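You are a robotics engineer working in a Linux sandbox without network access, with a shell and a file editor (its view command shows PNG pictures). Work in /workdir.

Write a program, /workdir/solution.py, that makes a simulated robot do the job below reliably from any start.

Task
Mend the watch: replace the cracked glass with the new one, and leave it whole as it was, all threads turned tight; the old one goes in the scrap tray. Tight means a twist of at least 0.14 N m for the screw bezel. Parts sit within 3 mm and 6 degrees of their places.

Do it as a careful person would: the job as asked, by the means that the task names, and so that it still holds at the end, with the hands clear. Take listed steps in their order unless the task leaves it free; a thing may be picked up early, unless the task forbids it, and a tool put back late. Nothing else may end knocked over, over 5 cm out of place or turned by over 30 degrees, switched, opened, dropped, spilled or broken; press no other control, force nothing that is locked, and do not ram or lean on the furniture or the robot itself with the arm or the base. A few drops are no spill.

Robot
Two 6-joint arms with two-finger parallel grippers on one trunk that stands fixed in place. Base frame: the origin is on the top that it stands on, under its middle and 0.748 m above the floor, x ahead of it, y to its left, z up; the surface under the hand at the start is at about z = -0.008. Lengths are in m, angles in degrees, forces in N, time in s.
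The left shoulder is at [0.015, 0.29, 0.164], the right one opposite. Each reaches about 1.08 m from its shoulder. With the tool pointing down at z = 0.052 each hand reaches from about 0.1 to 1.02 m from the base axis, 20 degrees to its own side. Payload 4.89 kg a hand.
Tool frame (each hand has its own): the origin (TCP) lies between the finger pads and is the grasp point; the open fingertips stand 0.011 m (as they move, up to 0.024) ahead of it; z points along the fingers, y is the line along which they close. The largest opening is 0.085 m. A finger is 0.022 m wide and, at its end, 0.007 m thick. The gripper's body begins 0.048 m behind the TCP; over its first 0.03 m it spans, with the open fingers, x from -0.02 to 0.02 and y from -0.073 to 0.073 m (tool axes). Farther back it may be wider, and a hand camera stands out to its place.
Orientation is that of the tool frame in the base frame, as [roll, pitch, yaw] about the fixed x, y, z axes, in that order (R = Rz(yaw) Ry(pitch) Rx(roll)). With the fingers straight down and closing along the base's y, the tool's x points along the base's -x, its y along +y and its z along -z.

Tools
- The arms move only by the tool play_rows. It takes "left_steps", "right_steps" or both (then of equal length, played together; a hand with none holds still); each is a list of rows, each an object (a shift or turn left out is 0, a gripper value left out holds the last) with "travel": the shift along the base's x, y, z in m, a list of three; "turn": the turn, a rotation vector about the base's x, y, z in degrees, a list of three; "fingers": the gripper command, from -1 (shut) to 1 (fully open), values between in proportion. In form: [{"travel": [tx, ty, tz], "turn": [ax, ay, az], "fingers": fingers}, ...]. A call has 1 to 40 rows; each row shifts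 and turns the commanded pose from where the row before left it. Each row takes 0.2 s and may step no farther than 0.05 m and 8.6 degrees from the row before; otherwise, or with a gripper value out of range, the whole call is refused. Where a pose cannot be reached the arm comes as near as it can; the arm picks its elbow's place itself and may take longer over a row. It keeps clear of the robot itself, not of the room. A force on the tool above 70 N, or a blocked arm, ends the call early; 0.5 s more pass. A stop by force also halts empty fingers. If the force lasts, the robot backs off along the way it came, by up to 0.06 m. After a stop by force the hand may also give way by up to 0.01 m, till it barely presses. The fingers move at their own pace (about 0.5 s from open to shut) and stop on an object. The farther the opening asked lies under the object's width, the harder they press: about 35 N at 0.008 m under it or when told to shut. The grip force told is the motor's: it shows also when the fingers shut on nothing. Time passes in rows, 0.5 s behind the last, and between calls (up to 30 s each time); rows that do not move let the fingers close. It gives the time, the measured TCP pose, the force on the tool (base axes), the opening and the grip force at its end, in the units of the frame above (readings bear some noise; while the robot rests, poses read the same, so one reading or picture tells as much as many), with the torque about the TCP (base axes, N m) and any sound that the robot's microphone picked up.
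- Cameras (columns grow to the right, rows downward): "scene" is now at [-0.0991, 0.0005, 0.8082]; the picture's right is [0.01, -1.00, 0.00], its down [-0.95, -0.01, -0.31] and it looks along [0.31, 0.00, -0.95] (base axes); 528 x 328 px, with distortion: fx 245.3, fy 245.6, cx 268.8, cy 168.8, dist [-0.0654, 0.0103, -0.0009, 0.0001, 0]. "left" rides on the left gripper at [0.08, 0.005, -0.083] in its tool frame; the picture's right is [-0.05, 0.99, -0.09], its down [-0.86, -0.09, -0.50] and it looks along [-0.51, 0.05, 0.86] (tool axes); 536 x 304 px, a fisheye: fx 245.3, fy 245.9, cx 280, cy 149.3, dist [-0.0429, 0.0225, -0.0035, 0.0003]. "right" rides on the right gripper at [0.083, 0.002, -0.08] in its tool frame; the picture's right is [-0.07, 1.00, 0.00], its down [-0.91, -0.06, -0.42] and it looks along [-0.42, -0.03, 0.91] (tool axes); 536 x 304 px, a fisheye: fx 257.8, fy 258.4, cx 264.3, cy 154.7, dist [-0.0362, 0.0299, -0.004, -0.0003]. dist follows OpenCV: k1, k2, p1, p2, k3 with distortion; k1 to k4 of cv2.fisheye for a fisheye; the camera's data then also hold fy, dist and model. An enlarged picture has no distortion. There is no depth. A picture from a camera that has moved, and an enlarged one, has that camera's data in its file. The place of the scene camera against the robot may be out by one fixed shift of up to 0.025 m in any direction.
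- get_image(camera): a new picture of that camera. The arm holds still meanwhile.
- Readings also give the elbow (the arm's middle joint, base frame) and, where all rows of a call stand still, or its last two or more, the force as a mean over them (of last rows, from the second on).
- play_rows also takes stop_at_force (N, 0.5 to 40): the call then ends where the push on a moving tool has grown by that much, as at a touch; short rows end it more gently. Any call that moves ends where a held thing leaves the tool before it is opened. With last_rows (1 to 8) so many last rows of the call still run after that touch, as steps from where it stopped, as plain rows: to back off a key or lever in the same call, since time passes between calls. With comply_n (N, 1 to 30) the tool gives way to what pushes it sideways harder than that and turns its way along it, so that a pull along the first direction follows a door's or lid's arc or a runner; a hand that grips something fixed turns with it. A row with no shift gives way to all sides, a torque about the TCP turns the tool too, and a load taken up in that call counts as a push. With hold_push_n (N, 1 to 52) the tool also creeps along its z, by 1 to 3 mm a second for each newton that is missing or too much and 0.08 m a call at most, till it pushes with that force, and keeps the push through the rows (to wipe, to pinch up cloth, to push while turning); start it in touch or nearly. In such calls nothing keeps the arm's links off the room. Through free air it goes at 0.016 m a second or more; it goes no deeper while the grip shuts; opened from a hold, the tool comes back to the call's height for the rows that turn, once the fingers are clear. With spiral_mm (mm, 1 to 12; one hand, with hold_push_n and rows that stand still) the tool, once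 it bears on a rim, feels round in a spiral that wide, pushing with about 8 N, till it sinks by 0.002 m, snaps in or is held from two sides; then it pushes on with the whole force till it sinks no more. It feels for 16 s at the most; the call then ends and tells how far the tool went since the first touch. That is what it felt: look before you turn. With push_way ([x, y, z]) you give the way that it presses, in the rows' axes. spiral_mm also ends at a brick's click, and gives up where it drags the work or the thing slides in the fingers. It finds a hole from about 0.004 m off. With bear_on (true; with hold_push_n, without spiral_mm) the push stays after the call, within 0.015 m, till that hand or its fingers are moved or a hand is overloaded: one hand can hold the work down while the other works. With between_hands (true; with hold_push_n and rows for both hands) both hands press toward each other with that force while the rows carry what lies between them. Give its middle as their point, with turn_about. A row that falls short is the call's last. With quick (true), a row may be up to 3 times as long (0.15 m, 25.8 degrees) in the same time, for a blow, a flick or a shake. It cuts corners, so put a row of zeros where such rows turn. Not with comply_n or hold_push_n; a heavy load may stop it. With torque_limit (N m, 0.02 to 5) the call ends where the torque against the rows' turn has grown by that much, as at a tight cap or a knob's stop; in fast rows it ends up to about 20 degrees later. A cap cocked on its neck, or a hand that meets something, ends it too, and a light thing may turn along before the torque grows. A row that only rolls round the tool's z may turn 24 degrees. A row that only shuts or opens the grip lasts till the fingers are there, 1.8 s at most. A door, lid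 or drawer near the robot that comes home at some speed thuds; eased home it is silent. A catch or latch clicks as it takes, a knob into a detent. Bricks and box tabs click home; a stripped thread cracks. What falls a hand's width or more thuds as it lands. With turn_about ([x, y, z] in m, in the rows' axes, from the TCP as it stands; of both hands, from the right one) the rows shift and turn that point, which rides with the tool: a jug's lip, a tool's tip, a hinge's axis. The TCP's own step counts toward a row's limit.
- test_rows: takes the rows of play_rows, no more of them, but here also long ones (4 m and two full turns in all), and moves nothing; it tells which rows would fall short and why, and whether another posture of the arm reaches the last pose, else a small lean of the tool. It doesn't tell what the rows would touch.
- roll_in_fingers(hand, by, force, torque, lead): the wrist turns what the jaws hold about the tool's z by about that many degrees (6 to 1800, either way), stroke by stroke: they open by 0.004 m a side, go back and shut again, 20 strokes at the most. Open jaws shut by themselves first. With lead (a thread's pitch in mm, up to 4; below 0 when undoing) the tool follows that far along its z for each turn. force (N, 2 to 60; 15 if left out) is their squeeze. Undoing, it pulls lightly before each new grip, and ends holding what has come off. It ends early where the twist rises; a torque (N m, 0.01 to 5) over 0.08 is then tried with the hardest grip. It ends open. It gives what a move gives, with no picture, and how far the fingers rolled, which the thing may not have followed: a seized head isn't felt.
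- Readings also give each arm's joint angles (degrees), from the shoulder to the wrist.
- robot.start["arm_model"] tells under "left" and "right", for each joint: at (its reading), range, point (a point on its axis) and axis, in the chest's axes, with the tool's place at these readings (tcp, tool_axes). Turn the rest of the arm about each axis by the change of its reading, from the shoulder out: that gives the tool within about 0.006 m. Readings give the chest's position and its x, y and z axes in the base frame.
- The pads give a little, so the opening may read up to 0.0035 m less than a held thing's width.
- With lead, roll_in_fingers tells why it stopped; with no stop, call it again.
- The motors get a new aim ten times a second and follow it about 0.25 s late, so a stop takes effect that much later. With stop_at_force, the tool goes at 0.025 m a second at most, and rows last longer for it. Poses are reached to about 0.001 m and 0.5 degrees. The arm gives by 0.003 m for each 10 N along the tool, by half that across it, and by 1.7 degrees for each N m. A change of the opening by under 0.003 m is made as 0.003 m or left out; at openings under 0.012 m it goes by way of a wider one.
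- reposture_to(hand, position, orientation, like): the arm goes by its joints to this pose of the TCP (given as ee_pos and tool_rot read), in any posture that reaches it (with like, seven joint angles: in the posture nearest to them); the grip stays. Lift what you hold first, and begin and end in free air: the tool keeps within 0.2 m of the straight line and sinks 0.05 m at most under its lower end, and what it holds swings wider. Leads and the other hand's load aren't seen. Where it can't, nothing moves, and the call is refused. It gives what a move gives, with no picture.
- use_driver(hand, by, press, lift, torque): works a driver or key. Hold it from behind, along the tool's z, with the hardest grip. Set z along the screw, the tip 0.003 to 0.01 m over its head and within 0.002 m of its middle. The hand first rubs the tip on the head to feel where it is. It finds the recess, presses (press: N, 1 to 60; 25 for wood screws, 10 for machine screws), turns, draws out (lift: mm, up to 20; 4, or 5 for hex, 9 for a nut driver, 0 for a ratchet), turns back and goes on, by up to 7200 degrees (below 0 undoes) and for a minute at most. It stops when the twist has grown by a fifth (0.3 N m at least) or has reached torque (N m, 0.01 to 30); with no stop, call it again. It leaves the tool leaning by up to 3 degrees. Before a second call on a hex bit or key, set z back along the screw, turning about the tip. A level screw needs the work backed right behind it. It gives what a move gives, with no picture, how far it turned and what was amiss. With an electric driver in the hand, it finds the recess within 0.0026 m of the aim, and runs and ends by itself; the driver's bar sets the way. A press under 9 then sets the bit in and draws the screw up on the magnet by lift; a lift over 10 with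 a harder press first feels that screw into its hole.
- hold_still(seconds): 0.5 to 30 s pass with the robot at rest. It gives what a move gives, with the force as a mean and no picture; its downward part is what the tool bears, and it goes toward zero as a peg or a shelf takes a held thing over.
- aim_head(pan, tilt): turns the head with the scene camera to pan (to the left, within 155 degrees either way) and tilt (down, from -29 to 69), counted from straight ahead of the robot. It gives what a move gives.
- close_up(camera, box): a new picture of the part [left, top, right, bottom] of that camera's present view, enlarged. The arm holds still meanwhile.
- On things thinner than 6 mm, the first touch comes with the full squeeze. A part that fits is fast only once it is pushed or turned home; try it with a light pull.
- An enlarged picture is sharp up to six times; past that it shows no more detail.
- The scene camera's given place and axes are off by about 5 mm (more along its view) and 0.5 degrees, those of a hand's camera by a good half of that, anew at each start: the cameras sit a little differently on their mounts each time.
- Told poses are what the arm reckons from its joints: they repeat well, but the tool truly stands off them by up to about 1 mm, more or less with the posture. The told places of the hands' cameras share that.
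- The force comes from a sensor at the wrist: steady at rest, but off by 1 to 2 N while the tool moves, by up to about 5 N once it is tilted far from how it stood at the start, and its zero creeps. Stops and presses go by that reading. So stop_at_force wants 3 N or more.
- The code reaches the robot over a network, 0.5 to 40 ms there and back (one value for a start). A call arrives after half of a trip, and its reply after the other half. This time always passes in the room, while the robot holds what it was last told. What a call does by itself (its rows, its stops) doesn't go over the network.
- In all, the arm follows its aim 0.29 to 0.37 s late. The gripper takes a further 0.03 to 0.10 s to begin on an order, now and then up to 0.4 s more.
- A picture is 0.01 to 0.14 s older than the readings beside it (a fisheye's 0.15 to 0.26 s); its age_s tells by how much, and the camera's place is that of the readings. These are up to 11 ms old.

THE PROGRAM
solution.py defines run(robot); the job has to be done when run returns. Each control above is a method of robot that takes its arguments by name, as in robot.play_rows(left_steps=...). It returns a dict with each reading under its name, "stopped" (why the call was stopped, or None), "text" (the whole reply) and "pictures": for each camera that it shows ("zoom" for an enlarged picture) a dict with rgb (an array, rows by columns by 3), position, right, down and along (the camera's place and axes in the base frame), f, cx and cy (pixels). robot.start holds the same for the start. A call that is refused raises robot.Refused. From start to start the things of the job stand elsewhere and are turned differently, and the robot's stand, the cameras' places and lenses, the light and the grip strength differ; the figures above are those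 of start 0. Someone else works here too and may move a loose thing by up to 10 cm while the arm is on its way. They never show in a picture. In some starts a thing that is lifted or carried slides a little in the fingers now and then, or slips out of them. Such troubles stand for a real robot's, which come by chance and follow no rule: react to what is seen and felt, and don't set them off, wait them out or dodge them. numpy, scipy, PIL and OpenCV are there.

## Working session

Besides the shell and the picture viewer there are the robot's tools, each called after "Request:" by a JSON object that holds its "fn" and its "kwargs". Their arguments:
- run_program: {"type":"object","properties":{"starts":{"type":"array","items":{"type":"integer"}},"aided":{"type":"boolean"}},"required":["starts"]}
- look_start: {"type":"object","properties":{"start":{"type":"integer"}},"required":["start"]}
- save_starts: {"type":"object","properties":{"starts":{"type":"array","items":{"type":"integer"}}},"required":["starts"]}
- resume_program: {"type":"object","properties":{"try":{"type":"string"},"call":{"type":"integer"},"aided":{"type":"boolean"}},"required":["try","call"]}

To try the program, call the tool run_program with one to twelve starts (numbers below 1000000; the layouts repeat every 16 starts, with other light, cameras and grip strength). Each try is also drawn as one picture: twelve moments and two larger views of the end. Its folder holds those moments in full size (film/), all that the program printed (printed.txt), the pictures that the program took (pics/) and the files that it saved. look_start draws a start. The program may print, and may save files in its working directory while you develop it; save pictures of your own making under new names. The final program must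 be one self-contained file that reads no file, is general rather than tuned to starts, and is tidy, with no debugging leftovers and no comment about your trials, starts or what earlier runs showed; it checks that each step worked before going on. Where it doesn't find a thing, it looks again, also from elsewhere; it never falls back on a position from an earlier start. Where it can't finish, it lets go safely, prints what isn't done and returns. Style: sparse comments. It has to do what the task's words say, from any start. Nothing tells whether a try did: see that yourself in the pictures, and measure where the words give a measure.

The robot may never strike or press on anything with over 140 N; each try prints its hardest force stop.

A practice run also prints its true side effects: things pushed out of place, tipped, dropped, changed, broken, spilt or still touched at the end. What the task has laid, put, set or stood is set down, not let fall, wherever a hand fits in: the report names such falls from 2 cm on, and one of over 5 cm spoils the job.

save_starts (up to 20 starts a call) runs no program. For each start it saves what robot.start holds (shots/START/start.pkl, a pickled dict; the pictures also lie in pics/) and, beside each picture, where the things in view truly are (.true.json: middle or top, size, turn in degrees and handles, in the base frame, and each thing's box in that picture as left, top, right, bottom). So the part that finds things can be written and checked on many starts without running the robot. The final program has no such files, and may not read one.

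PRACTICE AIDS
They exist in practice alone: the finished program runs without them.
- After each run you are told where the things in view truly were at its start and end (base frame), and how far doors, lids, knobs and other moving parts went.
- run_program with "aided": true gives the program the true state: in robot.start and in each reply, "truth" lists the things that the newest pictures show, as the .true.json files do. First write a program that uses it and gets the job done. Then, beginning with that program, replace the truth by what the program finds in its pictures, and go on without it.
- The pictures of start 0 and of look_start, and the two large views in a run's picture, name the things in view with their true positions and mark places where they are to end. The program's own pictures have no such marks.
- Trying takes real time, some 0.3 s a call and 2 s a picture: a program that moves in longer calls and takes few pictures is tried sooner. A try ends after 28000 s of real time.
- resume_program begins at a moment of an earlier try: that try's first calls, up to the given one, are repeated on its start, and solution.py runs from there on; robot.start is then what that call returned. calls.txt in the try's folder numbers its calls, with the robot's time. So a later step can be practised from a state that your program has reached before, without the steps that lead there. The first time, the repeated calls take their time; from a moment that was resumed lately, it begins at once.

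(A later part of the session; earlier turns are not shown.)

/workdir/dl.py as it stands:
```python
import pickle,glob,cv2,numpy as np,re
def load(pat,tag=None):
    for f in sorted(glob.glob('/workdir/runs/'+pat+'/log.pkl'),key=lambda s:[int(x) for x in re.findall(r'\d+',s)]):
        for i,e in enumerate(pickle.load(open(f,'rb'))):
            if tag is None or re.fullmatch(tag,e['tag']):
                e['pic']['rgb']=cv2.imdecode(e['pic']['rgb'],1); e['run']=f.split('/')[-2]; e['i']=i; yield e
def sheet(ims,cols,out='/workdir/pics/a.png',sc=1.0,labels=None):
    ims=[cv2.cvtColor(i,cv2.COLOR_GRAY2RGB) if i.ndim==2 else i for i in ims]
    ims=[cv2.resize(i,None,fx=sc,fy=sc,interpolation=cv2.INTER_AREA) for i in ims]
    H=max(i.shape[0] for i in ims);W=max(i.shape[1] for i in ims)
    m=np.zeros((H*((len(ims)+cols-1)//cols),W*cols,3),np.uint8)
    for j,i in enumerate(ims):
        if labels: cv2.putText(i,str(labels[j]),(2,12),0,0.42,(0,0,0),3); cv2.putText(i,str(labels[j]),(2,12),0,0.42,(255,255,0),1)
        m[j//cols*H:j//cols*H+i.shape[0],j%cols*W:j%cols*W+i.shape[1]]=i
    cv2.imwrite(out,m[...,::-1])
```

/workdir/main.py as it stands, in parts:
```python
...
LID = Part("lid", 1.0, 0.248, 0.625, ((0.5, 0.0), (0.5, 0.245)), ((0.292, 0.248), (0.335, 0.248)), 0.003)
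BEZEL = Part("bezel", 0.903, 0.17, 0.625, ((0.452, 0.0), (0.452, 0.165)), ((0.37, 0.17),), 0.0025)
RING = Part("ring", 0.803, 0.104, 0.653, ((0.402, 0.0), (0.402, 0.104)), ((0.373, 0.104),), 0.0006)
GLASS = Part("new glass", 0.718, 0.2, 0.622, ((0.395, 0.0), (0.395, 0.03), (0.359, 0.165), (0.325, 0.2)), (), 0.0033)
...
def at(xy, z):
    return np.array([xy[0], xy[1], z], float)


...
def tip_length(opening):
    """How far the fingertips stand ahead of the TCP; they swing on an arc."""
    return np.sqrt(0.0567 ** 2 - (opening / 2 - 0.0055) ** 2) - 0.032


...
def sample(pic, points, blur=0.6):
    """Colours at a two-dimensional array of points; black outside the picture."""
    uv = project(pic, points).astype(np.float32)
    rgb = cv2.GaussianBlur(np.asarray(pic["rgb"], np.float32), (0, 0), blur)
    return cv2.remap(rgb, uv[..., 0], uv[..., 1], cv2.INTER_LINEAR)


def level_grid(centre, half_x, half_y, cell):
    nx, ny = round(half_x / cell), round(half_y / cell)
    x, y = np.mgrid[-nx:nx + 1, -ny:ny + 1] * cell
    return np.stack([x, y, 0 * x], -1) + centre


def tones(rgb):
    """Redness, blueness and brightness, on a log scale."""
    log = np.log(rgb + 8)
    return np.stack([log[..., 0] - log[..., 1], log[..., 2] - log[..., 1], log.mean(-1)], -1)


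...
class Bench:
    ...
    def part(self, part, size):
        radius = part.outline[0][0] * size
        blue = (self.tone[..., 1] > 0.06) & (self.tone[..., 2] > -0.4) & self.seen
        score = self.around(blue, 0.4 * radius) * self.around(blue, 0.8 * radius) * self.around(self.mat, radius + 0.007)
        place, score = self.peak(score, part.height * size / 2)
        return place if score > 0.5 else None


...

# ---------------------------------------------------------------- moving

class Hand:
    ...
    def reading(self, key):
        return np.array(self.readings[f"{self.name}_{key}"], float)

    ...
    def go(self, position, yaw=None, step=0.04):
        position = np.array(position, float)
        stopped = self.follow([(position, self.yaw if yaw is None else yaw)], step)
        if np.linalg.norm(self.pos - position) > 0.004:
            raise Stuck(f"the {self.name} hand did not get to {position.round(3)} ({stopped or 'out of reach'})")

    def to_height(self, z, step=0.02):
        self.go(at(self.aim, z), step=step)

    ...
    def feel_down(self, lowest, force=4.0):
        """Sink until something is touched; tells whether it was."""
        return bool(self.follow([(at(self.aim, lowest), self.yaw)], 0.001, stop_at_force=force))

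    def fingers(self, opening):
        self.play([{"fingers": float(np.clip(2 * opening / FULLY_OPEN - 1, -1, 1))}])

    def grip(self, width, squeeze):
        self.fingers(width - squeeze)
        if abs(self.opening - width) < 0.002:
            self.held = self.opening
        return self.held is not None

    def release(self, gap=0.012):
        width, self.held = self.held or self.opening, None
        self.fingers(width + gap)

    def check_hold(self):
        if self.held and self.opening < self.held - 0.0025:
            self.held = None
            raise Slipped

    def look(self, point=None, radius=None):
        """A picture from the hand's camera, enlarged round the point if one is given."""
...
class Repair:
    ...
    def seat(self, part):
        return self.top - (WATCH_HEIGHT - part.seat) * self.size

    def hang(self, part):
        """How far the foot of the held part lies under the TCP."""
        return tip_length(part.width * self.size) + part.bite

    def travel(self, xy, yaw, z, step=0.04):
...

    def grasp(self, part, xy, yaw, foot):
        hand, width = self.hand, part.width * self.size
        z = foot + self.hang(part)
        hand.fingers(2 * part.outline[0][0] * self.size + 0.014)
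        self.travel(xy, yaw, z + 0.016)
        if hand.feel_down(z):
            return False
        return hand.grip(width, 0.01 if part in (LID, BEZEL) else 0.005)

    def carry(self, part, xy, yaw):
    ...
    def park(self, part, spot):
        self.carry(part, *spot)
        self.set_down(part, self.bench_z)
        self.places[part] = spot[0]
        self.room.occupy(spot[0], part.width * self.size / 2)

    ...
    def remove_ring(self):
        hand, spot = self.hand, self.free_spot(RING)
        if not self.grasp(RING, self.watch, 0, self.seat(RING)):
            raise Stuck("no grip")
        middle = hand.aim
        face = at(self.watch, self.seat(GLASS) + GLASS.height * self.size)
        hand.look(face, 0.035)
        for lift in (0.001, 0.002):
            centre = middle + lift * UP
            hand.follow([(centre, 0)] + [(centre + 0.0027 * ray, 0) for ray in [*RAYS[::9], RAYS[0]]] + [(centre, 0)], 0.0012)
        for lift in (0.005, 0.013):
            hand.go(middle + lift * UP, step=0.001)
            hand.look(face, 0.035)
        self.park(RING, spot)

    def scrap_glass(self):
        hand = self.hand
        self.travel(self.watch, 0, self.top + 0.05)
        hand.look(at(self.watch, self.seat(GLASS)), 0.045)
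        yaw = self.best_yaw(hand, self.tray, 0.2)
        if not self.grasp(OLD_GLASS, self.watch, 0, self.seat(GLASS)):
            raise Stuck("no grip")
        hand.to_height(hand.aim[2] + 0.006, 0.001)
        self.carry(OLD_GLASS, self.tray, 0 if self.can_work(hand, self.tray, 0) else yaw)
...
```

```bash
cd /workdir && sed -n '25,200p' runs/022_start4/trace.txt | cut -c1-230
```

```text
24 measure_watch close_up
26 measure_watch/travel play  t31 l [187.6, 53.3, 94.9] [179.9, 0.1, 85.0] F [0.2, 0.3, 0.1] Tz 0.0 op 19.6 0.0  
28 measure_watch close_up
29 measure_watch/travel play  t33 l [187.4, 53.5, 114.5] [179.9, 0.2, 84.9] F [-0.1, 0.2, 0.1] Tz -0.02 op 19.6 0.0  
31 measure_watch/travel play  t36 l [218.7, 51.8, 114.8] [179.8, -0.1, 170.1] F [0.0, 0.0, 0.6] Tz 0.0 op 19.6 0.0  
33 measure_watch close_up
34 measure_watch/travel play  t38 l [219.2, 51.9, 164.7] [179.9, 0.0, 170.1] F [0.2, 0.2, -0.1] Tz -0.02 op 19.6 0.1  
36 measure_watch/travel play  t40 l [220.5, 52.9, 164.6] [179.9, -0.1, 120.0] F [-0.8, 0.5, 0.2] Tz -0.02 op 19.6 0.0  
38 measure_watch close_up
39 measure_watch/touch play  t43 l [220.5, 52.9, 164.6] [179.9, -0.1, 120.1] F [-0.6, 0.5, 0.1] Tz -0.02 op 40.5 0.0  
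41 measure_watch/touch/travel play  t47 l [190.8, 54.2, 165.2] [-180.0, -0.1, 0.1] F [0.3, 0.0, 0.6] Tz 0.0 op 40.5 0.0  
42 measure_watch/touch/travel play  t48 l [190.6, 54.3, 81.2] [-179.9, -0.1, 0.2] F [0.0, 0.1, 0.4] Tz 0.01 op 40.5 0.1  
43 measure_watch/touch play {'stop_at_force': 4.0} t52 l [190.5, 54.4, 68.4] [-180.0, -0.1, 0.2] F [-0.2, 0.4, 1.2] Tz 0.01 op 40.5 0.1 STOP 
44 measure_watch/touch play  t52 l [190.5, 54.6, 83.3] [-180.0, -0.1, 0.2] F [0.2, -0.2, -0.1] Tz 0.0 op 40.5 0.1  
45 measure_watch/survey/travel play  t54 l [190.4, 54.5, 280.0] [-180.0, -0.2, 0.2] F [0.2, 0.5, -0.2] Tz -0.01 op 40.5 0.0  
47 measure_watch/survey/travel play  t56 l [220.0, 0.5, 279.2] [-179.8, -0.1, 0.2] F [0.1, 0.5, 0.6] Tz 0.0 op 40.5 0.0  
48 measure_watch/survey play  t57 l [219.9, 0.2, 279.2] [-179.9, -0.1, 0.2] F [-0.3, 0.4, 0.4] Tz 0.0 op 19.6 0.0  
50 measure_watch/survey get_image
52 measure_watch/touch play  t59 l [219.9, 0.2, 279.2] [-179.9, -0.1, 0.2] F [-0.2, 0.6, 0.5] Tz 0.0 op 40.5 0.1  
54 measure_watch/touch/travel play  t60 l [262.0, -64.2, 278.9] [-179.7, 0.0, 0.2] F [-0.4, 0.5, 0.0] Tz 0.01 op 40.5 0.0  
55 measure_watch/touch/travel play  t62 l [262.3, -64.2, 22.6] [-179.8, 0.0, 0.2] F [-0.3, 0.0, 0.6] Tz 0.01 op 40.5 0.1  
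56 measure_watch/touch play {'stop_at_force': 4.0} t64 l [262.3, -64.3, 15.6] [-179.9, -0.1, 0.2] F [-0.4, 0.7, 1.0] Tz 0.0 op 40.5 0.1 STOP 
57 measure_watch/touch play  t66 l [262.0, -64.0, 85.5] [-179.9, -0.1, 0.2] F [-0.1, 0.1, 0.2] Tz -0.01 op 40.5 0.0  
59 remove_lid/grasp play  t67 l [262.0, -63.9, 85.8] [179.6, -0.1, 0.2] F [-0.1, 0.2, -0.1] Tz -0.02 op 74.3 0.0  
61 remove_lid/grasp/travel play  t68 l [190.9, 55.3, 85.4] [179.7, 0.0, -0.2] F [-0.1, 0.3, 0.6] Tz 0.0 op 74.3 0.1  
62 remove_lid/grasp/travel play  t69 l [191.2, 54.6, 68.5] [180.0, 0.1, -0.2] F [-0.1, 0.4, 0.8] Tz 0.0 op 74.3 0.1  
63 remove_lid/grasp play {'stop_at_force': 4.0} t73 l [191.3, 54.4, 53.9] [179.9, 0.1, -0.2] F [0.1, 0.5, 0.7] Tz 0.01 op 74.3 0.0  
64 remove_lid/grasp play  t74 l [191.4, 54.5, 54.1] [180.0, 0.1, -0.2] F [0.1, 0.7, 1.7] Tz 0.03 op 60.3 35.8  
65 remove_lid play  t78 l [191.4, 54.7, 68.3] [179.9, 0.1, -0.2] F [0.1, 0.6, -0.6] Tz -0.02 op 60.3 35.1  ['heard: pop']
        > watch lid [191, 55, 53] 0 -95.0
66 remove_lid/park/carry play  t79 l [191.4, 54.4, 70.8] [179.9, 0.1, -0.2] F [0.2, 0.4, -1.0] Tz -0.01 op 60.3 35.4  
        > watch lid [191, 55, 55] 0 -95.0
68 remove_lid/park/carry close_up
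        > screw bezel [191, 55, 36] 0 -95.0
70 remove_lid/park/carry/travel play  t82 l [262.0, -63.3, 70.3] [179.9, 0.1, -0.2] F [-0.5, 0.3, -0.4] Tz 0.0 op 60.3 36.1  
        > watch lid [262, -63, 55] 0 -95.0
72 remove_lid/park/carry close_up
73 remove_lid/park/set_down play  t85 l [262.1, -63.7, 22.7] [179.9, 0.1, -0.2] F [0.0, 0.2, 0.1] Tz 0.02 op 60.3 35.8  
        > watch lid [262, -63, 7] 0 -95.0
74 remove_lid/park/set_down play {'stop_at_force': 3.5} t88 l [262.1, -63.6, 16.1] [179.9, 0.1, -0.2] F [0.6, 0.1, 1.1] Tz 0.0 op 60.3 35.3 STOP 
        > watch lid [262, -63, 0] 0 -95.0
75 remove_lid/park/set_down play  t89 l [262.1, -63.5, 16.0] [180.0, 0.1, -0.2] F [0.3, 0.2, 0.9] Tz 0.01 op 72.4 0.0  
76 remove_lid/park/set_down play  t90 l [261.8, -63.3, 85.9] [179.9, 0.1, -0.2] F [0.4, 0.8, -0.1] Tz -0.01 op 72.4 0.1  
78 remove_bezel/grasp play  t92 l [261.9, -63.3, 85.9] [179.9, 0.1, -0.2] F [0.4, 0.7, 0.1] Tz -0.01 op 69.6 0.0  
80 remove_bezel/grasp/travel play  t93 l [191.1, 55.1, 85.7] [179.7, 0.0, -0.2] F [0.0, -0.1, 0.8] Tz 0.01 op 69.6 0.0  
81 remove_bezel/grasp/travel play  t94 l [191.3, 54.7, 69.7] [-180.0, 0.1, -0.2] F [0.2, -0.1, 0.0] Tz 0.01 op 69.6 0.1  
82 remove_bezel/grasp play {'stop_at_force': 4.0} t98 l [191.4, 54.3, 54.5] [179.9, 0.1, -0.2] F [0.2, 0.3, 0.5] Tz 0.02 op 69.6 0.1  
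83 remove_bezel/grasp play  t99 l [191.5, 54.5, 54.7] [-180.0, 0.1, -0.2] F [0.4, 1.6, 1.3] Tz 0.03 op 54.7 36.2  
84 remove_bezel roll {'by': -1080, 'force': 30, 'lead': -1.0} t168 l [191.3, 54.7, 57.3] [-179.6, 0.3, -80.2] F [-0.1, 0.3, 0.3] Tz -0.01 op 68.5 0.1  ['fingers rolled: -1000.0', 'strokes: 6']
85 remove_bezel roll {'by': -1080, 'force': 30, 'lead': -1.0} t186 l [191.4, 54.5, 62.6] [-179.6, 0.3, -80.2] F [0.0, 0.7, -0.2] Tz -0.03 op 54.7 39.7 STOP ['fingers rolled: -180.0', 'strokes: 2', 'stopped: it has come off its thr
86 remove_bezel play  t188 l [191.1, 54.8, 73.2] [179.9, -0.1, -80.1] F [0.2, 0.3, -0.1] Tz -0.01 op 54.7 39.4  
87 remove_bezel/park/carry play  t189 l [191.1, 54.8, 71.9] [179.9, -0.1, -80.1] F [-0.1, 0.5, 0.2] Tz -0.01 op 54.7 39.9  
89 remove_bezel/park/carry close_up
        > screw bezel [191, 55, 53] 0 4.0
91 remove_bezel/park/carry/travel play  t197 l [93.2, 121.1, 71.5] [179.9, 0.1, 0.3] F [0.3, -0.2, -0.1] Tz -0.01 op 54.7 39.8  
        > screw bezel [92, 121, 52] 0 85.0
93 remove_bezel/park/carry close_up
94 remove_bezel/park/set_down play  t200 l [93.2, 121.2, 23.5] [179.9, 0.1, 0.2] F [-0.1, 0.2, -0.4] Tz 0.01 op 54.7 39.5  
        > screw bezel [93, 121, 4] 0 85.0
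95 remove_bezel/park/set_down play {'stop_at_force': 3.5} t203 l [93.2, 120.7, 16.9] [179.9, 0.1, 0.2] F [0.2, 0.4, 0.5] Tz 0.02 op 54.7 39.6 STOP 
        > screw bezel [93, 121, -2] 0 85.0
96 remove_bezel/park/set_down play  t204 l [93.2, 120.7, 16.9] [179.9, 0.1, 0.2] F [-0.1, 0.9, 0.6] Tz 0.02 op 66.4 0.0  
97 remove_bezel/park/set_down play  t205 l [93.1, 121.1, 86.4] [-179.9, -0.1, 0.2] F [0.1, 0.8, 0.2] Tz -0.02 op 66.4 0.1  
99 remove_ring/grasp play  t207 l [93.1, 121.1, 86.3] [-179.9, -0.1, 0.2] F [0.1, 0.4, 0.2] Tz -0.02 op 62.4 0.0  
101 remove_ring/grasp/travel play  t208 l [191.9, 55.3, 86.2] [-179.7, 0.1, 0.2] F [-0.4, 0.5, 0.4] Tz 0.0 op 62.4 0.0  
102 remove_ring/grasp/travel play  t209 l [191.7, 54.8, 70.8] [-179.8, -0.1, 0.2] F [0.2, 0.7, 0.0] Tz 0.0 op 62.4 0.0  
103 remove_ring/grasp play {'stop_at_force': 4.0} t213 l [192.0, 54.5, 54.9] [-179.9, -0.1, 0.2] F [-0.2, 0.8, 0.4] Tz 0.0 op 62.4 0.0  
104 remove_ring/grasp play  t214 l [192.0, 54.5, 54.9] [-179.9, -0.1, 0.2] F [-0.3, 0.4, 0.5] Tz 0.0 op 48.9 19.6  
        > cracked glass [191, 55, 36] 0 -96.0
106 remove_ring close_up
107 remove_ring play  t220 l [192.0, 54.5, 56.0] [-179.9, -0.1, 0.2] F [-0.4, 0.2, 0.3] Tz 0.0 op 48.9 20.0  
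        > sealing ring [191, 55, 36] 0 -95.0
        > cracked glass [191, 55, 37] 0 -95.0
108 remove_ring play  t225 l [191.9, 54.5, 57.2] [-179.9, -0.1, 0.2] F [-0.2, 0.7, 0.3] Tz 0.0 op 48.9 19.4  
        > sealing ring [191, 55, 37] 0 -95.0
        > cracked glass [191, 55, 38] 0 -95.0
109 remove_ring play  t227 l [191.8, 54.7, 59.9] [-179.9, -0.1, 0.2] F [-0.4, 0.8, 0.3] Tz -0.01 op 48.9 19.2  
        > sealing ring [191, 55, 40] 0 -95.0
        > cracked glass [191, 55, 41] 0 -95.0
111 remove_ring close_up
112 remove_ring play  t230 l [191.9, 54.8, 68.3] [-179.8, -0.1, 0.2] F [0.1, 0.3, 0.3] Tz -0.02 op 48.9 19.8  
        > sealing ring [191, 55, 48] 0 -95.0
        > cracked glass [191, 55, 50] 0 -95.0
        > sealing ring [191, 55, 49] 0 -96.0
114 remove_ring close_up
115 remove_ring/park/carry play  t232 l [191.8, 54.8, 71.5] [-179.9, -0.1, 0.2] F [0.2, 0.8, 0.0] Tz -0.02 op 48.9 20.1  
        > sealing ring [191, 55, 52] 0 -96.0
        > cracked glass [191, 55, 53] 0 -96.0
        > sealing ring [191, 55, 51] 0 -96.0
117 remove_ring/park/carry close_up
119 remove_ring/park/carry/travel play  t236 l [285.8, 201.0, 71.5] [-179.8, -0.1, 0.2] F [0.7, 0.6, -0.1] Tz 0.0 op 48.9 19.3  
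        > sealing ring [285, 201, 52] 0 -96.0
        > cracked glass [285, 201, 53] 0 -96.0
121 remove_ring/park/carry close_up
122 remove_ring/park/set_down play  t238 l [286.8, 200.7, 23.9] [-179.8, -0.1, 0.2] F [-0.2, 0.0, 0.2] Tz 0.01 op 48.9 19.5  
        > sealing ring [285, 201, 4] 0 -96.0
        > cracked glass [285, 201, 5] 0 -96.0
123 remove_ring/park/set_down play {'stop_at_force': 3.5} t241 l [286.4, 200.6, 17.2] [-179.8, -0.1, 0.2] F [0.0, -0.1, 1.1] Tz 0.0 op 48.9 19.7 STOP 
        > sealing ring [285, 201, -3] 0 -96.0
        > cracked glass [285, 201, -1] 0 -96.0
124 remove_ring/park/set_down play  t242 l [286.3, 200.6, 17.1] [-179.8, -0.1, 0.2] F [0.0, 0.1, 0.8] Tz 0.0 op 60.8 0.0  
        > sealing ring [285, 201, -2] 0 -96.0
125 remove_ring/park/set_down play  t243 l [286.1, 200.6, 85.4] [-179.8, -0.2, 0.2] F [0.3, 0.3, 0.0] Tz -0.01 op 60.8 0.1  
126 scrap_glass/travel play  t244 l [285.7, 200.9, 96.0] [-179.8, -0.1, 0.2] F [0.2, 0.5, -0.2] Tz -0.02 op 60.8 0.0  
128 scrap_glass/travel play  t246 l [190.9, 54.8, 95.3] [179.9, 0.1, -0.2] F [0.4, 0.7, 0.0] Tz 0.0 op 60.8 0.0  
130 scrap_glass close_up
132 scrap_glass/grasp play  t248 l [191.2, 54.9, 95.4] [179.7, 0.1, -0.2] F [0.4, 0.5, -0.1] Tz 0.0 op 60.8 0.1  
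134 scrap_glass/grasp/travel play  t249 l [191.2, 54.9, 95.4] [179.7, 0.1, -0.2] F [0.2, 0.8, -0.1] Tz 0.0 op 60.8 0.1  
135 scrap_glass/grasp/travel play  t250 l [191.3, 54.7, 72.2] [179.7, 0.2, -0.2] F [0.0, 0.8, 0.8] Tz 0.01 op 60.8 0.1  
136 scrap_glass/grasp play {'stop_at_force': 4.0} t254 l [191.6, 54.6, 56.7] [179.7, 0.2, -0.2] F [-0.1, 0.1, 0.9] Tz 0.0 op 60.8 0.0  
137 scrap_glass/grasp play  t255 l [191.6, 54.6, 56.6] [179.7, 0.2, -0.2] F [-0.1, 0.3, 1.0] Tz 0.0 op 38.8 0.1  
watch [0.1914723  0.05452264] top 0.04558540340383777 bench -0.007214596596162231 size 0.06067772766882157
```

```bash
cd /workdir && cat > exp.py <<'EOF'

def _job(p):
    j = Repair(p); p.job = j
    j.watch = np.array([0.1914723, 0.05452264]); j.top = 0.045585; j.bench_z = -0.0072146; j.size = 0.060678
    return j
def _experiment(p):
    j = _job(p); h = j.hand; w = RING.width * j.size
    def T(n):
        t = p.truth[n]; return [round(1e3*x) for x in t['foot_top_z']], t['tilt'], t['yaw']
    h.fingers(0.06); j.travel(j.watch, 0, 0.07); h.look()
    for yaw in (0, 7, 15, 40):
      for bite in (0.0006, 0.002, 0.0035):
        for sq in (0.0015, 0.006):
            z = j.seat(RING) + tip_length(w) + bite
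            h.go(at(j.watch, z), yaw, 0.005)
            h.fingers(w - sq); a = (round(h.opening*1e3,1), float(h.reading('finger_force')))
            h.to_height(z + 0.0045, 0.0015)
            print(yaw, bite, sq, a, 'ring', T('sealing ring'), 'glass', T('cracked glass'))
            h.to_height(z, 0.002); h.fingers(w + 0.008)
    print(p.truth['sealing ring'], p.truth['cracked glass'])
EOF
cat main.py devtail.py exp.py > solution.py; grep -n "" runs/022_start4/calls.txt | sed -n 95,100p | cut -c1-150
```

```text
95:95 202.6 s play_rows
96:96 203.6 s play_rows
97:97 205.1 s play_rows
98:98 205.1 s test_rows
99:99 206.6 s play_rows
100:100 206.6 s test_rows
```

Request:
{"fn": "resume_program", "kwargs": {"try": "022_start4", "call": 97, "aided": true}}

```text
start 4: the program ran to its end; ended at 344 s after 126 calls; force stops 0; side effects: none; picture: runs/023_start4/film.png
truly, at the start (base frame, m): new glass middle [0.21, 0.168, -0.001], turned -158.0 degrees; sealing ring middle [0.191, 0.055, 0.035], turned -95.0 degrees; watch lid middle [0.191, 0.055, 0.038], turned -95.0 degrees; cracked glass middle [0.191, 0.055, 0.037], turned -95.0 degrees; scrap tray top [0.167, -0.139, -0.003], turned 146.0 degrees; leaflet middle [0.452, -0.083, 0.136], turned -81.0 degrees
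truly, at the end (base frame, m): new glass middle [0.21, 0.168, -0.001], turned -158.0 degrees; sealing ring middle [0.191, 0.055, 0.035], turned -97.0 degrees; screw bezel middle [0.093, 0.121, -0.002], turned 85.0 degrees; watch lid middle [0.262, -0.063, 0.0], turned -96.0 degrees; cracked glass middle [0.191, 0.055, 0.037], turned -97.0 degrees; scrap tray top [0.167, -0.139, -0.003], turned 146.0 degrees; scrap tray middle [0.167, -0.139, 0.002], turned 146.0 degrees; leaflet middle [0.452, -0.083, 0.136], turned -81.0 degrees; lens rest middle [0.297, -1.005, 0.002], turned -95.0 degrees; white frame middle [0.19, -0.995, 0.013], turned -95.0 degrees
0 0.0006 0.0015 (48.9, 3.8) ring ([37, 43], 0, -95.0) glass ([30, 43], 0, -95.0)
0 0.0006 0.006 (48.9, 20.1) ring ([37, 43], 0, -96.0) glass ([35, 47], 0, -96.0)
0 0.002 0.0015 (48.9, 2.3) ring ([37, 43], 0, -96.0) glass ([30, 43], 0, -95.0)
0 0.002 0.006 (48.4, 21.3) ring ([36, 42], 0, -96.0) glass ([30, 43], 0, -96.0)
0 0.0035 0.0015 (48.4, 38.3) ring ([37, 43], 0, -96.0) glass ([30, 43], 0, -96.0)
0 0.0035 0.006 (48.4, 20.5) ring ([37, 43], 0, -96.0) glass ([30, 48], 6, -96.0)
7 0.0006 0.0015 (48.4, 1.0) ring ([37, 43], 0, -96.0) glass ([30, 43], 0, -96.0)
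7 0.0006 0.006 (48.0, 19.2) ring ([37, 43], 0, -96.0) glass ([30, 48], 6, -96.0)
7 0.002 0.0015 (48.4, 2.1) ring ([37, 43], 0, -96.0) glass ([30, 43], 0, -96.0)
7 0.002 0.006 (48.0, 19.6) ring ([36, 42], 0, -96.0) glass ([30, 43], 0, -96.0)
7 0.0035 0.0015 (48.4, 2.0) ring ([37, 43], 0, -96.0) glass ([30, 43], 0, -96.0)
7 0.0035 0.006 (48.0, 19.4) ring ([36, 42], 0, -96.0) glass ([30, 43], 0, -96.0)
15 0.0006 0.0015 (48.9, 18.1) ring ([37, 43], 0, -96.0) glass ([30, 43], 0, -96.0)
15 0.0006 0.006 (48.9, 23.1) ring ([37, 43], 0, -96.0) glass ([30, 48], 6, -96.0)
15 0.002 0.0015 (48.9, 17.9) ring ([37, 43], 0, -97.0) glass ([30, 43], 0, -96.0)
15 0.002 0.006 (48.9, 23.7) ring ([36, 42], 0, -97.0) glass ([30, 47], 5, -96.0)
15 0.0035 0.0015 (48.9, 17.3) ring ([37, 43], 0, -97.0) glass ([30, 48], 6, -96.0)
15 0.0035 0.006 (48.9, 23.5) ring ([36, 42], 0, -97.0) glass ([30, 47], 5, -96.0)
40 0.0006 0.0015 (48.9, 17.7) ring ([37, 43], 0, -97.0) glass ([35, 48], 0, -96.0)
40 0.0006 0.006 (48.9, 23.0) ring ([36, 42], 0, -97.0) glass ([30, 43], 0, -97.0)
40 0.002 0.0015 (48.9, 17.2) ring ([37, 43], 0, -97.0) glass ([35, 48], 0, -97.0)
40 0.002 0.006 (48.9, 23.5) ring ([37, 43], 0, -97.0) glass ([35, 48], 0, -97.0)
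40 0.0035 0.0015 (48.9, 17.1) ring ([36, 42], 0, -97.0) glass ([34, 46], 0, -97.0)
40 0.0035 0.006 (48.9, 23.4) ring ([36, 42], 0, -97.0) glass ([30, 47], 5, -97.0)
{'name': 'sealing ring', 'centre': [0.191, 0.055, 0.035], 'size': [0.049, 0.049, 0.006], 'yaw': -97.0, 'tilt': 0, 'foot_top_z': [0.032, 0.038]} {'name': 'cracked glass', 'centre': [0.191, 0.055, 0.037], 'size': [0.048, 0.048, 0.012], 'yaw': -97.0, 'tilt': 0, 'foot_top_z': [0.03, 0.043]}
```

```bash
cd /workdir && python - <<'EOF'
s=open('exp.py').read()
s=s.replace("for yaw in (0, 7, 15, 40):","for yaw in (0, 15, 27, 40, 63, 90, 100):").replace("for bite in (0.0006, 0.002, 0.0035):","for bite in (0.001,):").replace("for sq in (0.0015, 0.006):","for sq in (-0.0002, 0.0002, 0.0006, 0.001, 0.0014):")
s=s.replace("print(yaw, bite, sq, a, 'ring', T('sealing ring'), 'glass', T('cracked glass'))","print(yaw, sq, a, float(h.reading('finger_force')), 'ring', T('sealing ring')[0], 'glass', T('cracked glass')[0])").replace("    print(p.truth['sealing ring'], p.truth['cracked glass'])\n","")
open('exp.py','w').write(s)
EOF
cat main.py devtail.py exp.py > solution.py
```

```text
(no output)
```

Request:
{"fn": "resume_program", "kwargs": {"try": "022_start4", "call": 97, "aided": true}}

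```text
start 4: the program ran to its end; ended at 404 s after 181 calls; force stops 0; side effects: none; picture: runs/024_start4/film.png
truly, at the start (base frame, m): new glass middle [0.21, 0.168, -0.001], turned -158.0 degrees; sealing ring middle [0.191, 0.055, 0.035], turned -95.0 degrees; watch lid middle [0.191, 0.055, 0.038], turned -95.0 degrees; cracked glass middle [0.191, 0.055, 0.037], turned -95.0 degrees; scrap tray top [0.167, -0.139, -0.003], turned 146.0 degrees; leaflet middle [0.452, -0.083, 0.136], turned -81.0 degrees
truly, at the end (base frame, m): new glass middle [0.21, 0.168, -0.001], turned -158.0 degrees; sealing ring middle [0.192, 0.056, 0.035], turned -96.0 degrees; screw bezel middle [0.093, 0.121, -0.002], turned 85.0 degrees; watch lid middle [0.262, -0.063, 0.0], turned -96.0 degrees; cracked glass middle [0.192, 0.055, 0.037], turned -96.0 degrees; scrap tray top [0.167, -0.139, -0.003], turned 146.0 degrees; scrap tray middle [0.167, -0.139, 0.002], turned 146.0 degrees; leaflet middle [0.452, -0.083, 0.136], turned -81.0 degrees; lens rest middle [0.297, -1.005, 0.002], turned -95.0 degrees; white frame middle [0.19, -0.995, 0.013], turned -95.0 degrees
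0 -0.0002 (49.6, 0.1) 0.1 ring [32, 38] glass [30, 43]
0 0.0002 (48.9, 0.2) 0.3 ring [37, 43] glass [35, 47]
0 0.0006 (48.9, 0.0) 0.0 ring [32, 38] glass [30, 43]
0 0.001 (48.9, 2.7) 3.1 ring [37, 43] glass [30, 43]
0 0.0014 (48.9, 3.7) 3.3 ring [37, 43] glass [30, 43]
15 -0.0002 (49.1, 0.1) 0.1 ring [32, 38] glass [30, 43]
15 0.0002 (48.9, 1.5) 1.3 ring [37, 43] glass [30, 43]
15 0.0006 (48.9, 3.5) 3.5 ring [36, 42] glass [30, 43]
15 0.001 (48.9, 3.6) 3.9 ring [37, 43] glass [30, 43]
15 0.0014 (48.9, 38.7) 38.0 ring [37, 43] glass [30, 48]
27 -0.0002 (49.6, 0.0) 0.1 ring [32, 38] glass [30, 43]
27 0.0002 (48.4, 0.1) 0.0 ring [32, 38] glass [30, 43]
27 0.0006 (48.4, 0.1) 0.1 ring [32, 38] glass [30, 43]
27 0.001 (48.0, 1.2) 1.0 ring [36, 42] glass [30, 43]
27 0.0014 (48.0, 0.2) 0.1 ring [37, 43] glass [30, 43]
40 -0.0002 (49.1, 0.0) 0.0 ring [32, 38] glass [30, 43]
40 0.0002 (49.1, 0.0) 0.0 ring [32, 38] glass [30, 43]
40 0.0006 (48.9, 2.5) 2.7 ring [37, 43] glass [30, 43]
40 0.001 (48.9, 3.4) 3.7 ring [36, 42] glass [30, 43]
40 0.0014 (48.9, 38.3) 38.1 ring [36, 42] glass [30, 47]
63 -0.0002 (48.9, 0.7) 0.3 ring [36, 42] glass [30, 43]
63 0.0002 (48.9, 0.4) 0.3 ring [34, 42] glass [30, 43]
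63 0.0006 (48.9, 3.0) 3.4 ring [37, 43] glass [30, 43]
63 0.001 (48.9, 3.3) 3.9 ring [37, 43] glass [30, 43]
63 0.0014 (48.9, 38.0) 37.8 ring [36, 43] glass [30, 47]
90 -0.0002 (49.6, 0.0) 0.0 ring [32, 38] glass [30, 43]
90 0.0002 (48.4, 0.1) 0.0 ring [32, 38] glass [30, 43]
90 0.0006 (48.4, 0.1) 0.1 ring [32, 38] glass [30, 43]
90 0.001 (48.4, 2.9) 3.2 ring [36, 42] glass [30, 43]
90 0.0014 (48.4, 3.3) 3.9 ring [36, 42] glass [30, 43]
100 -0.0002 (49.1, 0.0) 0.1 ring [32, 38] glass [30, 43]
100 0.0002 (48.9, 0.9) 0.4 ring [37, 43] glass [30, 43]
100 0.0006 (48.9, 0.0) 0.0 ring [37, 43] glass [35, 47]
100 0.001 (48.9, 2.7) 2.7 ring [36, 42] glass [30, 43]
100 0.0014 (48.9, 3.6) 3.8 ring [36, 42] glass [30, 43]
```

```bash
cd /workdir && python -c "
from dl import *
E=list(load('022_*','(remove|scrap|find).*'))
sheet([e['pic']['rgb'] for e in E],4,'pics/a.png',0.72,[e['tag'] for e in E])
"
```

```text
(no output)
```

View /workdir/pics/a.png

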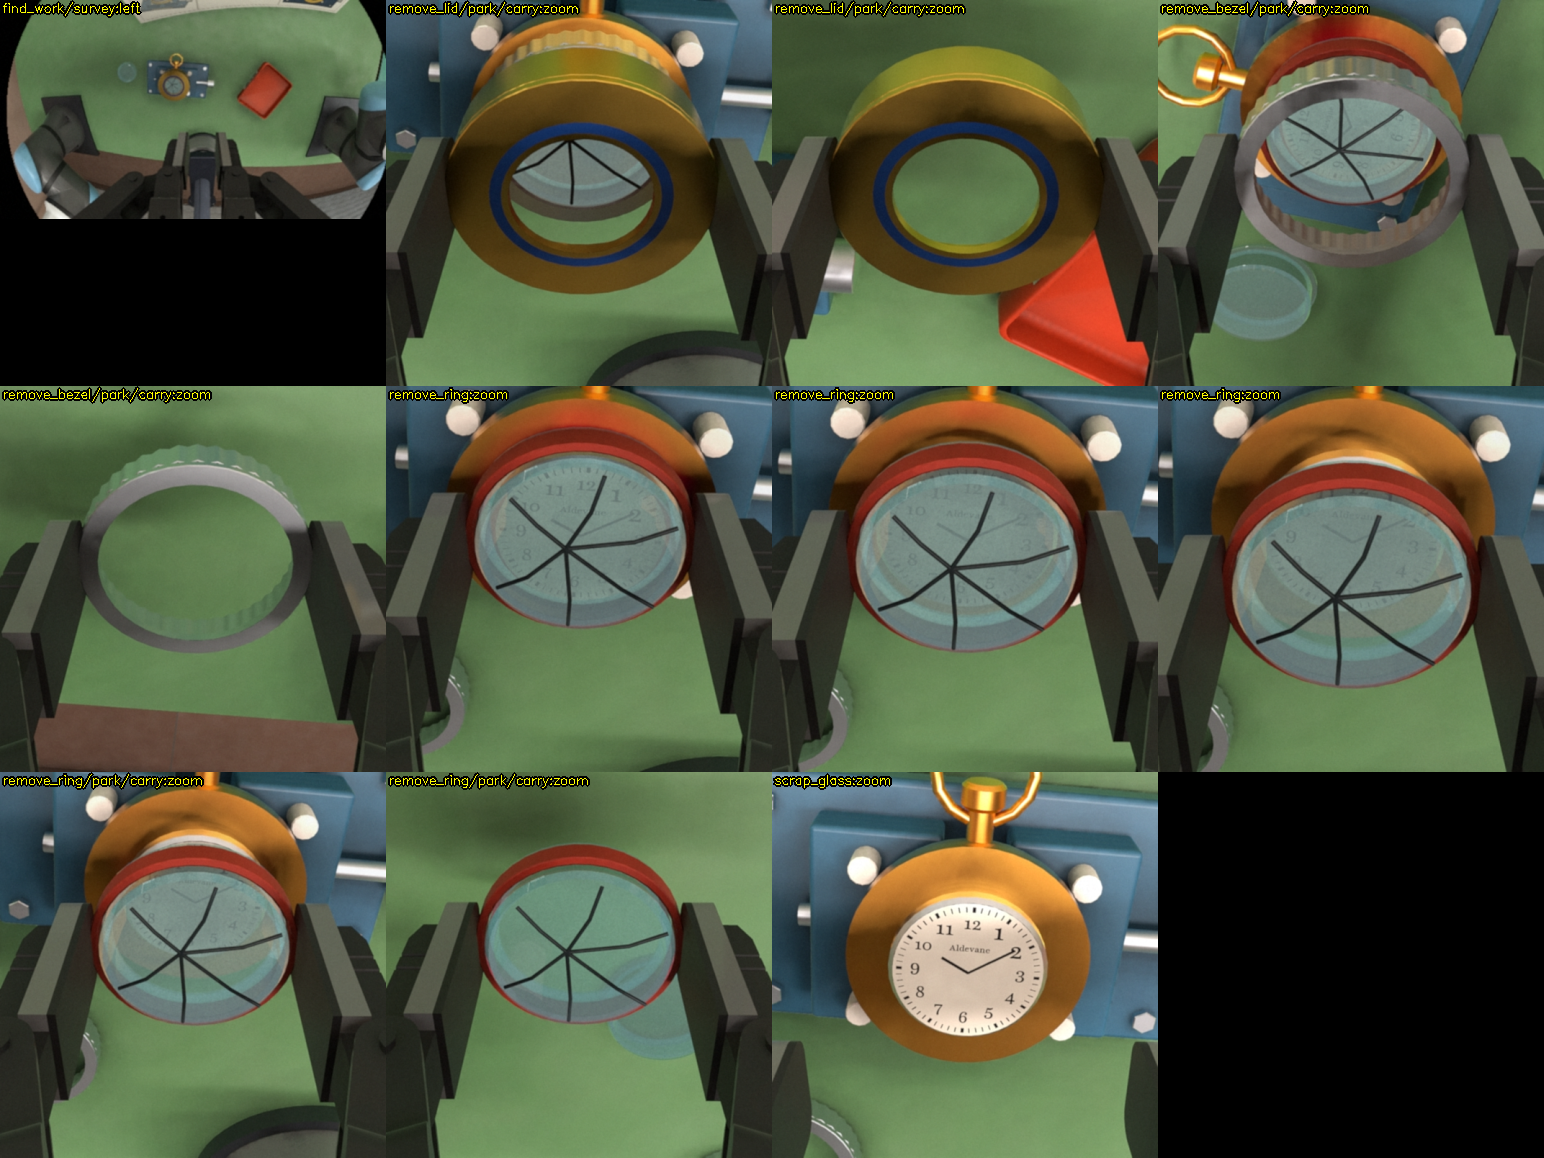

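```bash
cd /workdir && python - <<'EOF'
s=open('main.py').read()
s=s.replace('''# ---------------------------------------------------------------- moving
''','''def crack_shift(before, after, face):
    """How far the cracks have moved between two pictures, in the level plane through face."""
    cell, reach = 0.00025, 0.012
    dark = [cv2.morphologyEx(tones(sample(pic, level_grid(face, half, half, cell), 1.5))[..., 2], cv2.MORPH_BLACKHAT, np.ones((11, 11)))
            for pic, half in ((after, 0.008 + reach), (before, 0.008))]
    match = cv2.matchTemplate(*(cv2.GaussianBlur(image, (0, 0), 2) for image in dark), cv2.TM_CCOEFF_NORMED)
    _, best, _, where = cv2.minMaxLoc(match)
    return np.linalg.norm(np.array(where) * cell - reach) if best > 0.4 else np.inf


# ---------------------------------------------------------------- moving
''')
s=s.replace('''    def release(self, gap''','''    def pinch(self, width):
        """Close until the pads only just bear."""
        asked = width
        for _ in range(10):
            self.fingers(asked)
            force = self.reading("finger_force")
            if 1.0 <= force <= 8:
                return True
            asked += 0.0003 if force > 8 else -0.0004
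            self.fingers(width + 0.006)
        return False

    def release(self, gap''')
a=s.index("        if not self.grasp(RING"); b=s.index("        self.park(RING")
s=s[:a]+'''        face = at(self.watch, self.seat(GLASS) + GLASS.height * self.size)
        width = RING.width * self.size
        for yaw in (0, 40, 80, 20):
            self.straddle(RING, self.watch, hand.side * yaw, self.seat(RING))
            low, before = hand.aim[2], hand.look(face, 0.035)
            if hand.pinch(width):
                for lift in (0.007, 0.014):
                    hand.to_height(low + lift, 0.001)
                    shift = crack_shift(before, hand.look(face, 0.035), face)
                    print("shift", shift)
                    if shift > 0.002:
                        break
                else:
                    if hand.grip(width, 0.006):
                        break
                hand.feel_down(low)
            hand.fingers(width + 0.012)
'''+s[b:]
s=s.replace('''    def grasp(self, part, xy, yaw, foot):
        hand, width = self.hand, part.width * self.size
        z = foot + self.hang(part)
        hand.fingers(2 * part.outline[0][0] * self.size + 0.014)
        self.travel(xy, yaw, z + 0.016)
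        if hand.feel_down(z):
            return False
        return hand.grip(width, 0.01 if part in (LID, BEZEL) else 0.005)
''','''    def straddle(self, part, xy, yaw, foot):
        z = foot + self.hang(part)
        self.hand.fingers(2 * part.outline[0][0] * self.size + 0.014)
        self.travel(xy, yaw, z + 0.016)
        return not self.hand.feel_down(z)

    def grasp(self, part, xy, yaw, foot):
        return self.straddle(part, xy, yaw, foot) and self.hand.grip(part.width * self.size, 0.01 if part in (LID, BEZEL) else 0.006)
''')
s=s.replace("        if self.held and self.opening < self.held - 0.0025:","        if self.held and self.opening < self.held - 0.0025:")
open('main.py','w').write(s)
EOF
cat main.py devtail.py > solution.py
```

```text
(no output)
```

Request:
{"fn": "run_program", "kwargs": {"starts": [4,0], "aided": true}}

```text
start 4: the program ran to its end; ended at 310 s after 185 calls; force stops 0; side effects: hunter seal is still touched; picture: runs/025_start4/film.png
truly, at the start (base frame, m): new glass middle [0.21, 0.168, -0.001], turned -158.0 degrees; sealing ring middle [0.191, 0.055, 0.035], turned -95.0 degrees; watch lid middle [0.191, 0.055, 0.038], turned -95.0 degrees; cracked glass middle [0.191, 0.055, 0.037], turned -95.0 degrees; scrap tray top [0.167, -0.139, -0.003], turned 146.0 degrees; leaflet middle [0.452, -0.083, 0.136], turned -81.0 degrees
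truly, at the end (base frame, m): new glass middle [0.21, 0.168, -0.001], turned -158.0 degrees; sealing ring middle [0.191, 0.055, 0.035], turned -96.0 degrees; screw bezel middle [0.095, 0.119, -0.002], turned 82.0 degrees; watch lid middle [0.262, -0.063, 0.0], turned -96.0 degrees; cracked glass middle [0.191, 0.055, 0.036], turned -96.0 degrees; scrap tray top [0.167, -0.139, -0.003], turned 146.0 degrees; scrap tray middle [0.167, -0.139, 0.002], turned 146.0 degrees; leaflet middle [0.452, -0.083, 0.136], turned -81.0 degrees; lens rest middle [0.297, -1.005, 0.002], turned -95.0 degrees; white frame middle [0.19, -0.995, 0.013], turned -95.0 degrees
shift 0.005798706752371601
shift 0.0041608292442733095
shift 0.0058843011479699095
shift 0.00525594901040716
Traceback (most recent call last):
  File "solution.py", line 694, in run
    (globals().get('_experiment') or _run)(p)
    ~~~~~~~~~~~~~~~~~~~~~~~~~~~~~~~~~~~~~~^^^
  File "solution.py", line 642, in run
    step()
    ~~~~^^
  File "solution.py", line 578, in scrap_glass
    raise Stuck("no grip")
<run_path>.Stuck: no grip

start 0: the program ran to its end; ended at 205 s after 91 calls; force stops 0; side effects: none; picture: runs/025_start0/film.png
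truly, at the start (base frame, m): new glass middle [0.167, 0.01, -0.003], turned -59.0 degrees; watch lid middle [0.097, 0.059, 0.033], turned -84.0 degrees; scrap tray top [0.119, -0.2, -0.005], turned -163.0 degrees; leaflet middle [0.437, -0.044, 0.126], turned -95.0 degrees
truly, at the end (base frame, m): new glass middle [0.167, 0.01, -0.003], turned -59.0 degrees; sealing ring middle [0.096, 0.059, 0.031], turned -84.0 degrees; screw bezel middle [0.121, 0.029, 0.022], turned -14.0 degrees; watch lid middle [0.222, 0.072, -0.001], turned -83.0 degrees; cracked glass middle [0.096, 0.06, 0.032], turned -84.0 degrees; scrap tray top [0.119, -0.2, -0.005], turned -163.0 degrees; scrap tray middle [0.119, -0.2, 0.0], turned -163.0 degrees; leaflet middle [0.437, -0.044, 0.126], turned -95.0 degrees; white frame middle [0.3, -0.97, 0.012], turned -84.0 degrees; lens rest middle [0.408, -0.959, 0.002], turned -84.0 degrees; frame rest middle [0.298, -0.971, -0.001], turned -84.0 degrees
on.py", line 516, in carry
    self.travel(xy, yaw, z, 0.02)
    ~~~~~~~~~~~^^^^^^^^^^^^^^^^^^
  File "solution.py", line 410, in travel
    hand.go(at(xy, level), yaw, step)
    ~~~~~~~^^^^^^^^^^^^^^^^^^^^^^^^^^
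  File "solution.py", line 308, in go
    stopped = self.follow([(position, self.yaw if yaw is None else yaw)], step)
  File "solution.py", line 303, in follow
    self.check_hold()
    ~~~~~~~~~~~~~~~^^
  File "solution.py", line 355, in check_hold
    raise Slipped
<run_path>.Slipped
```

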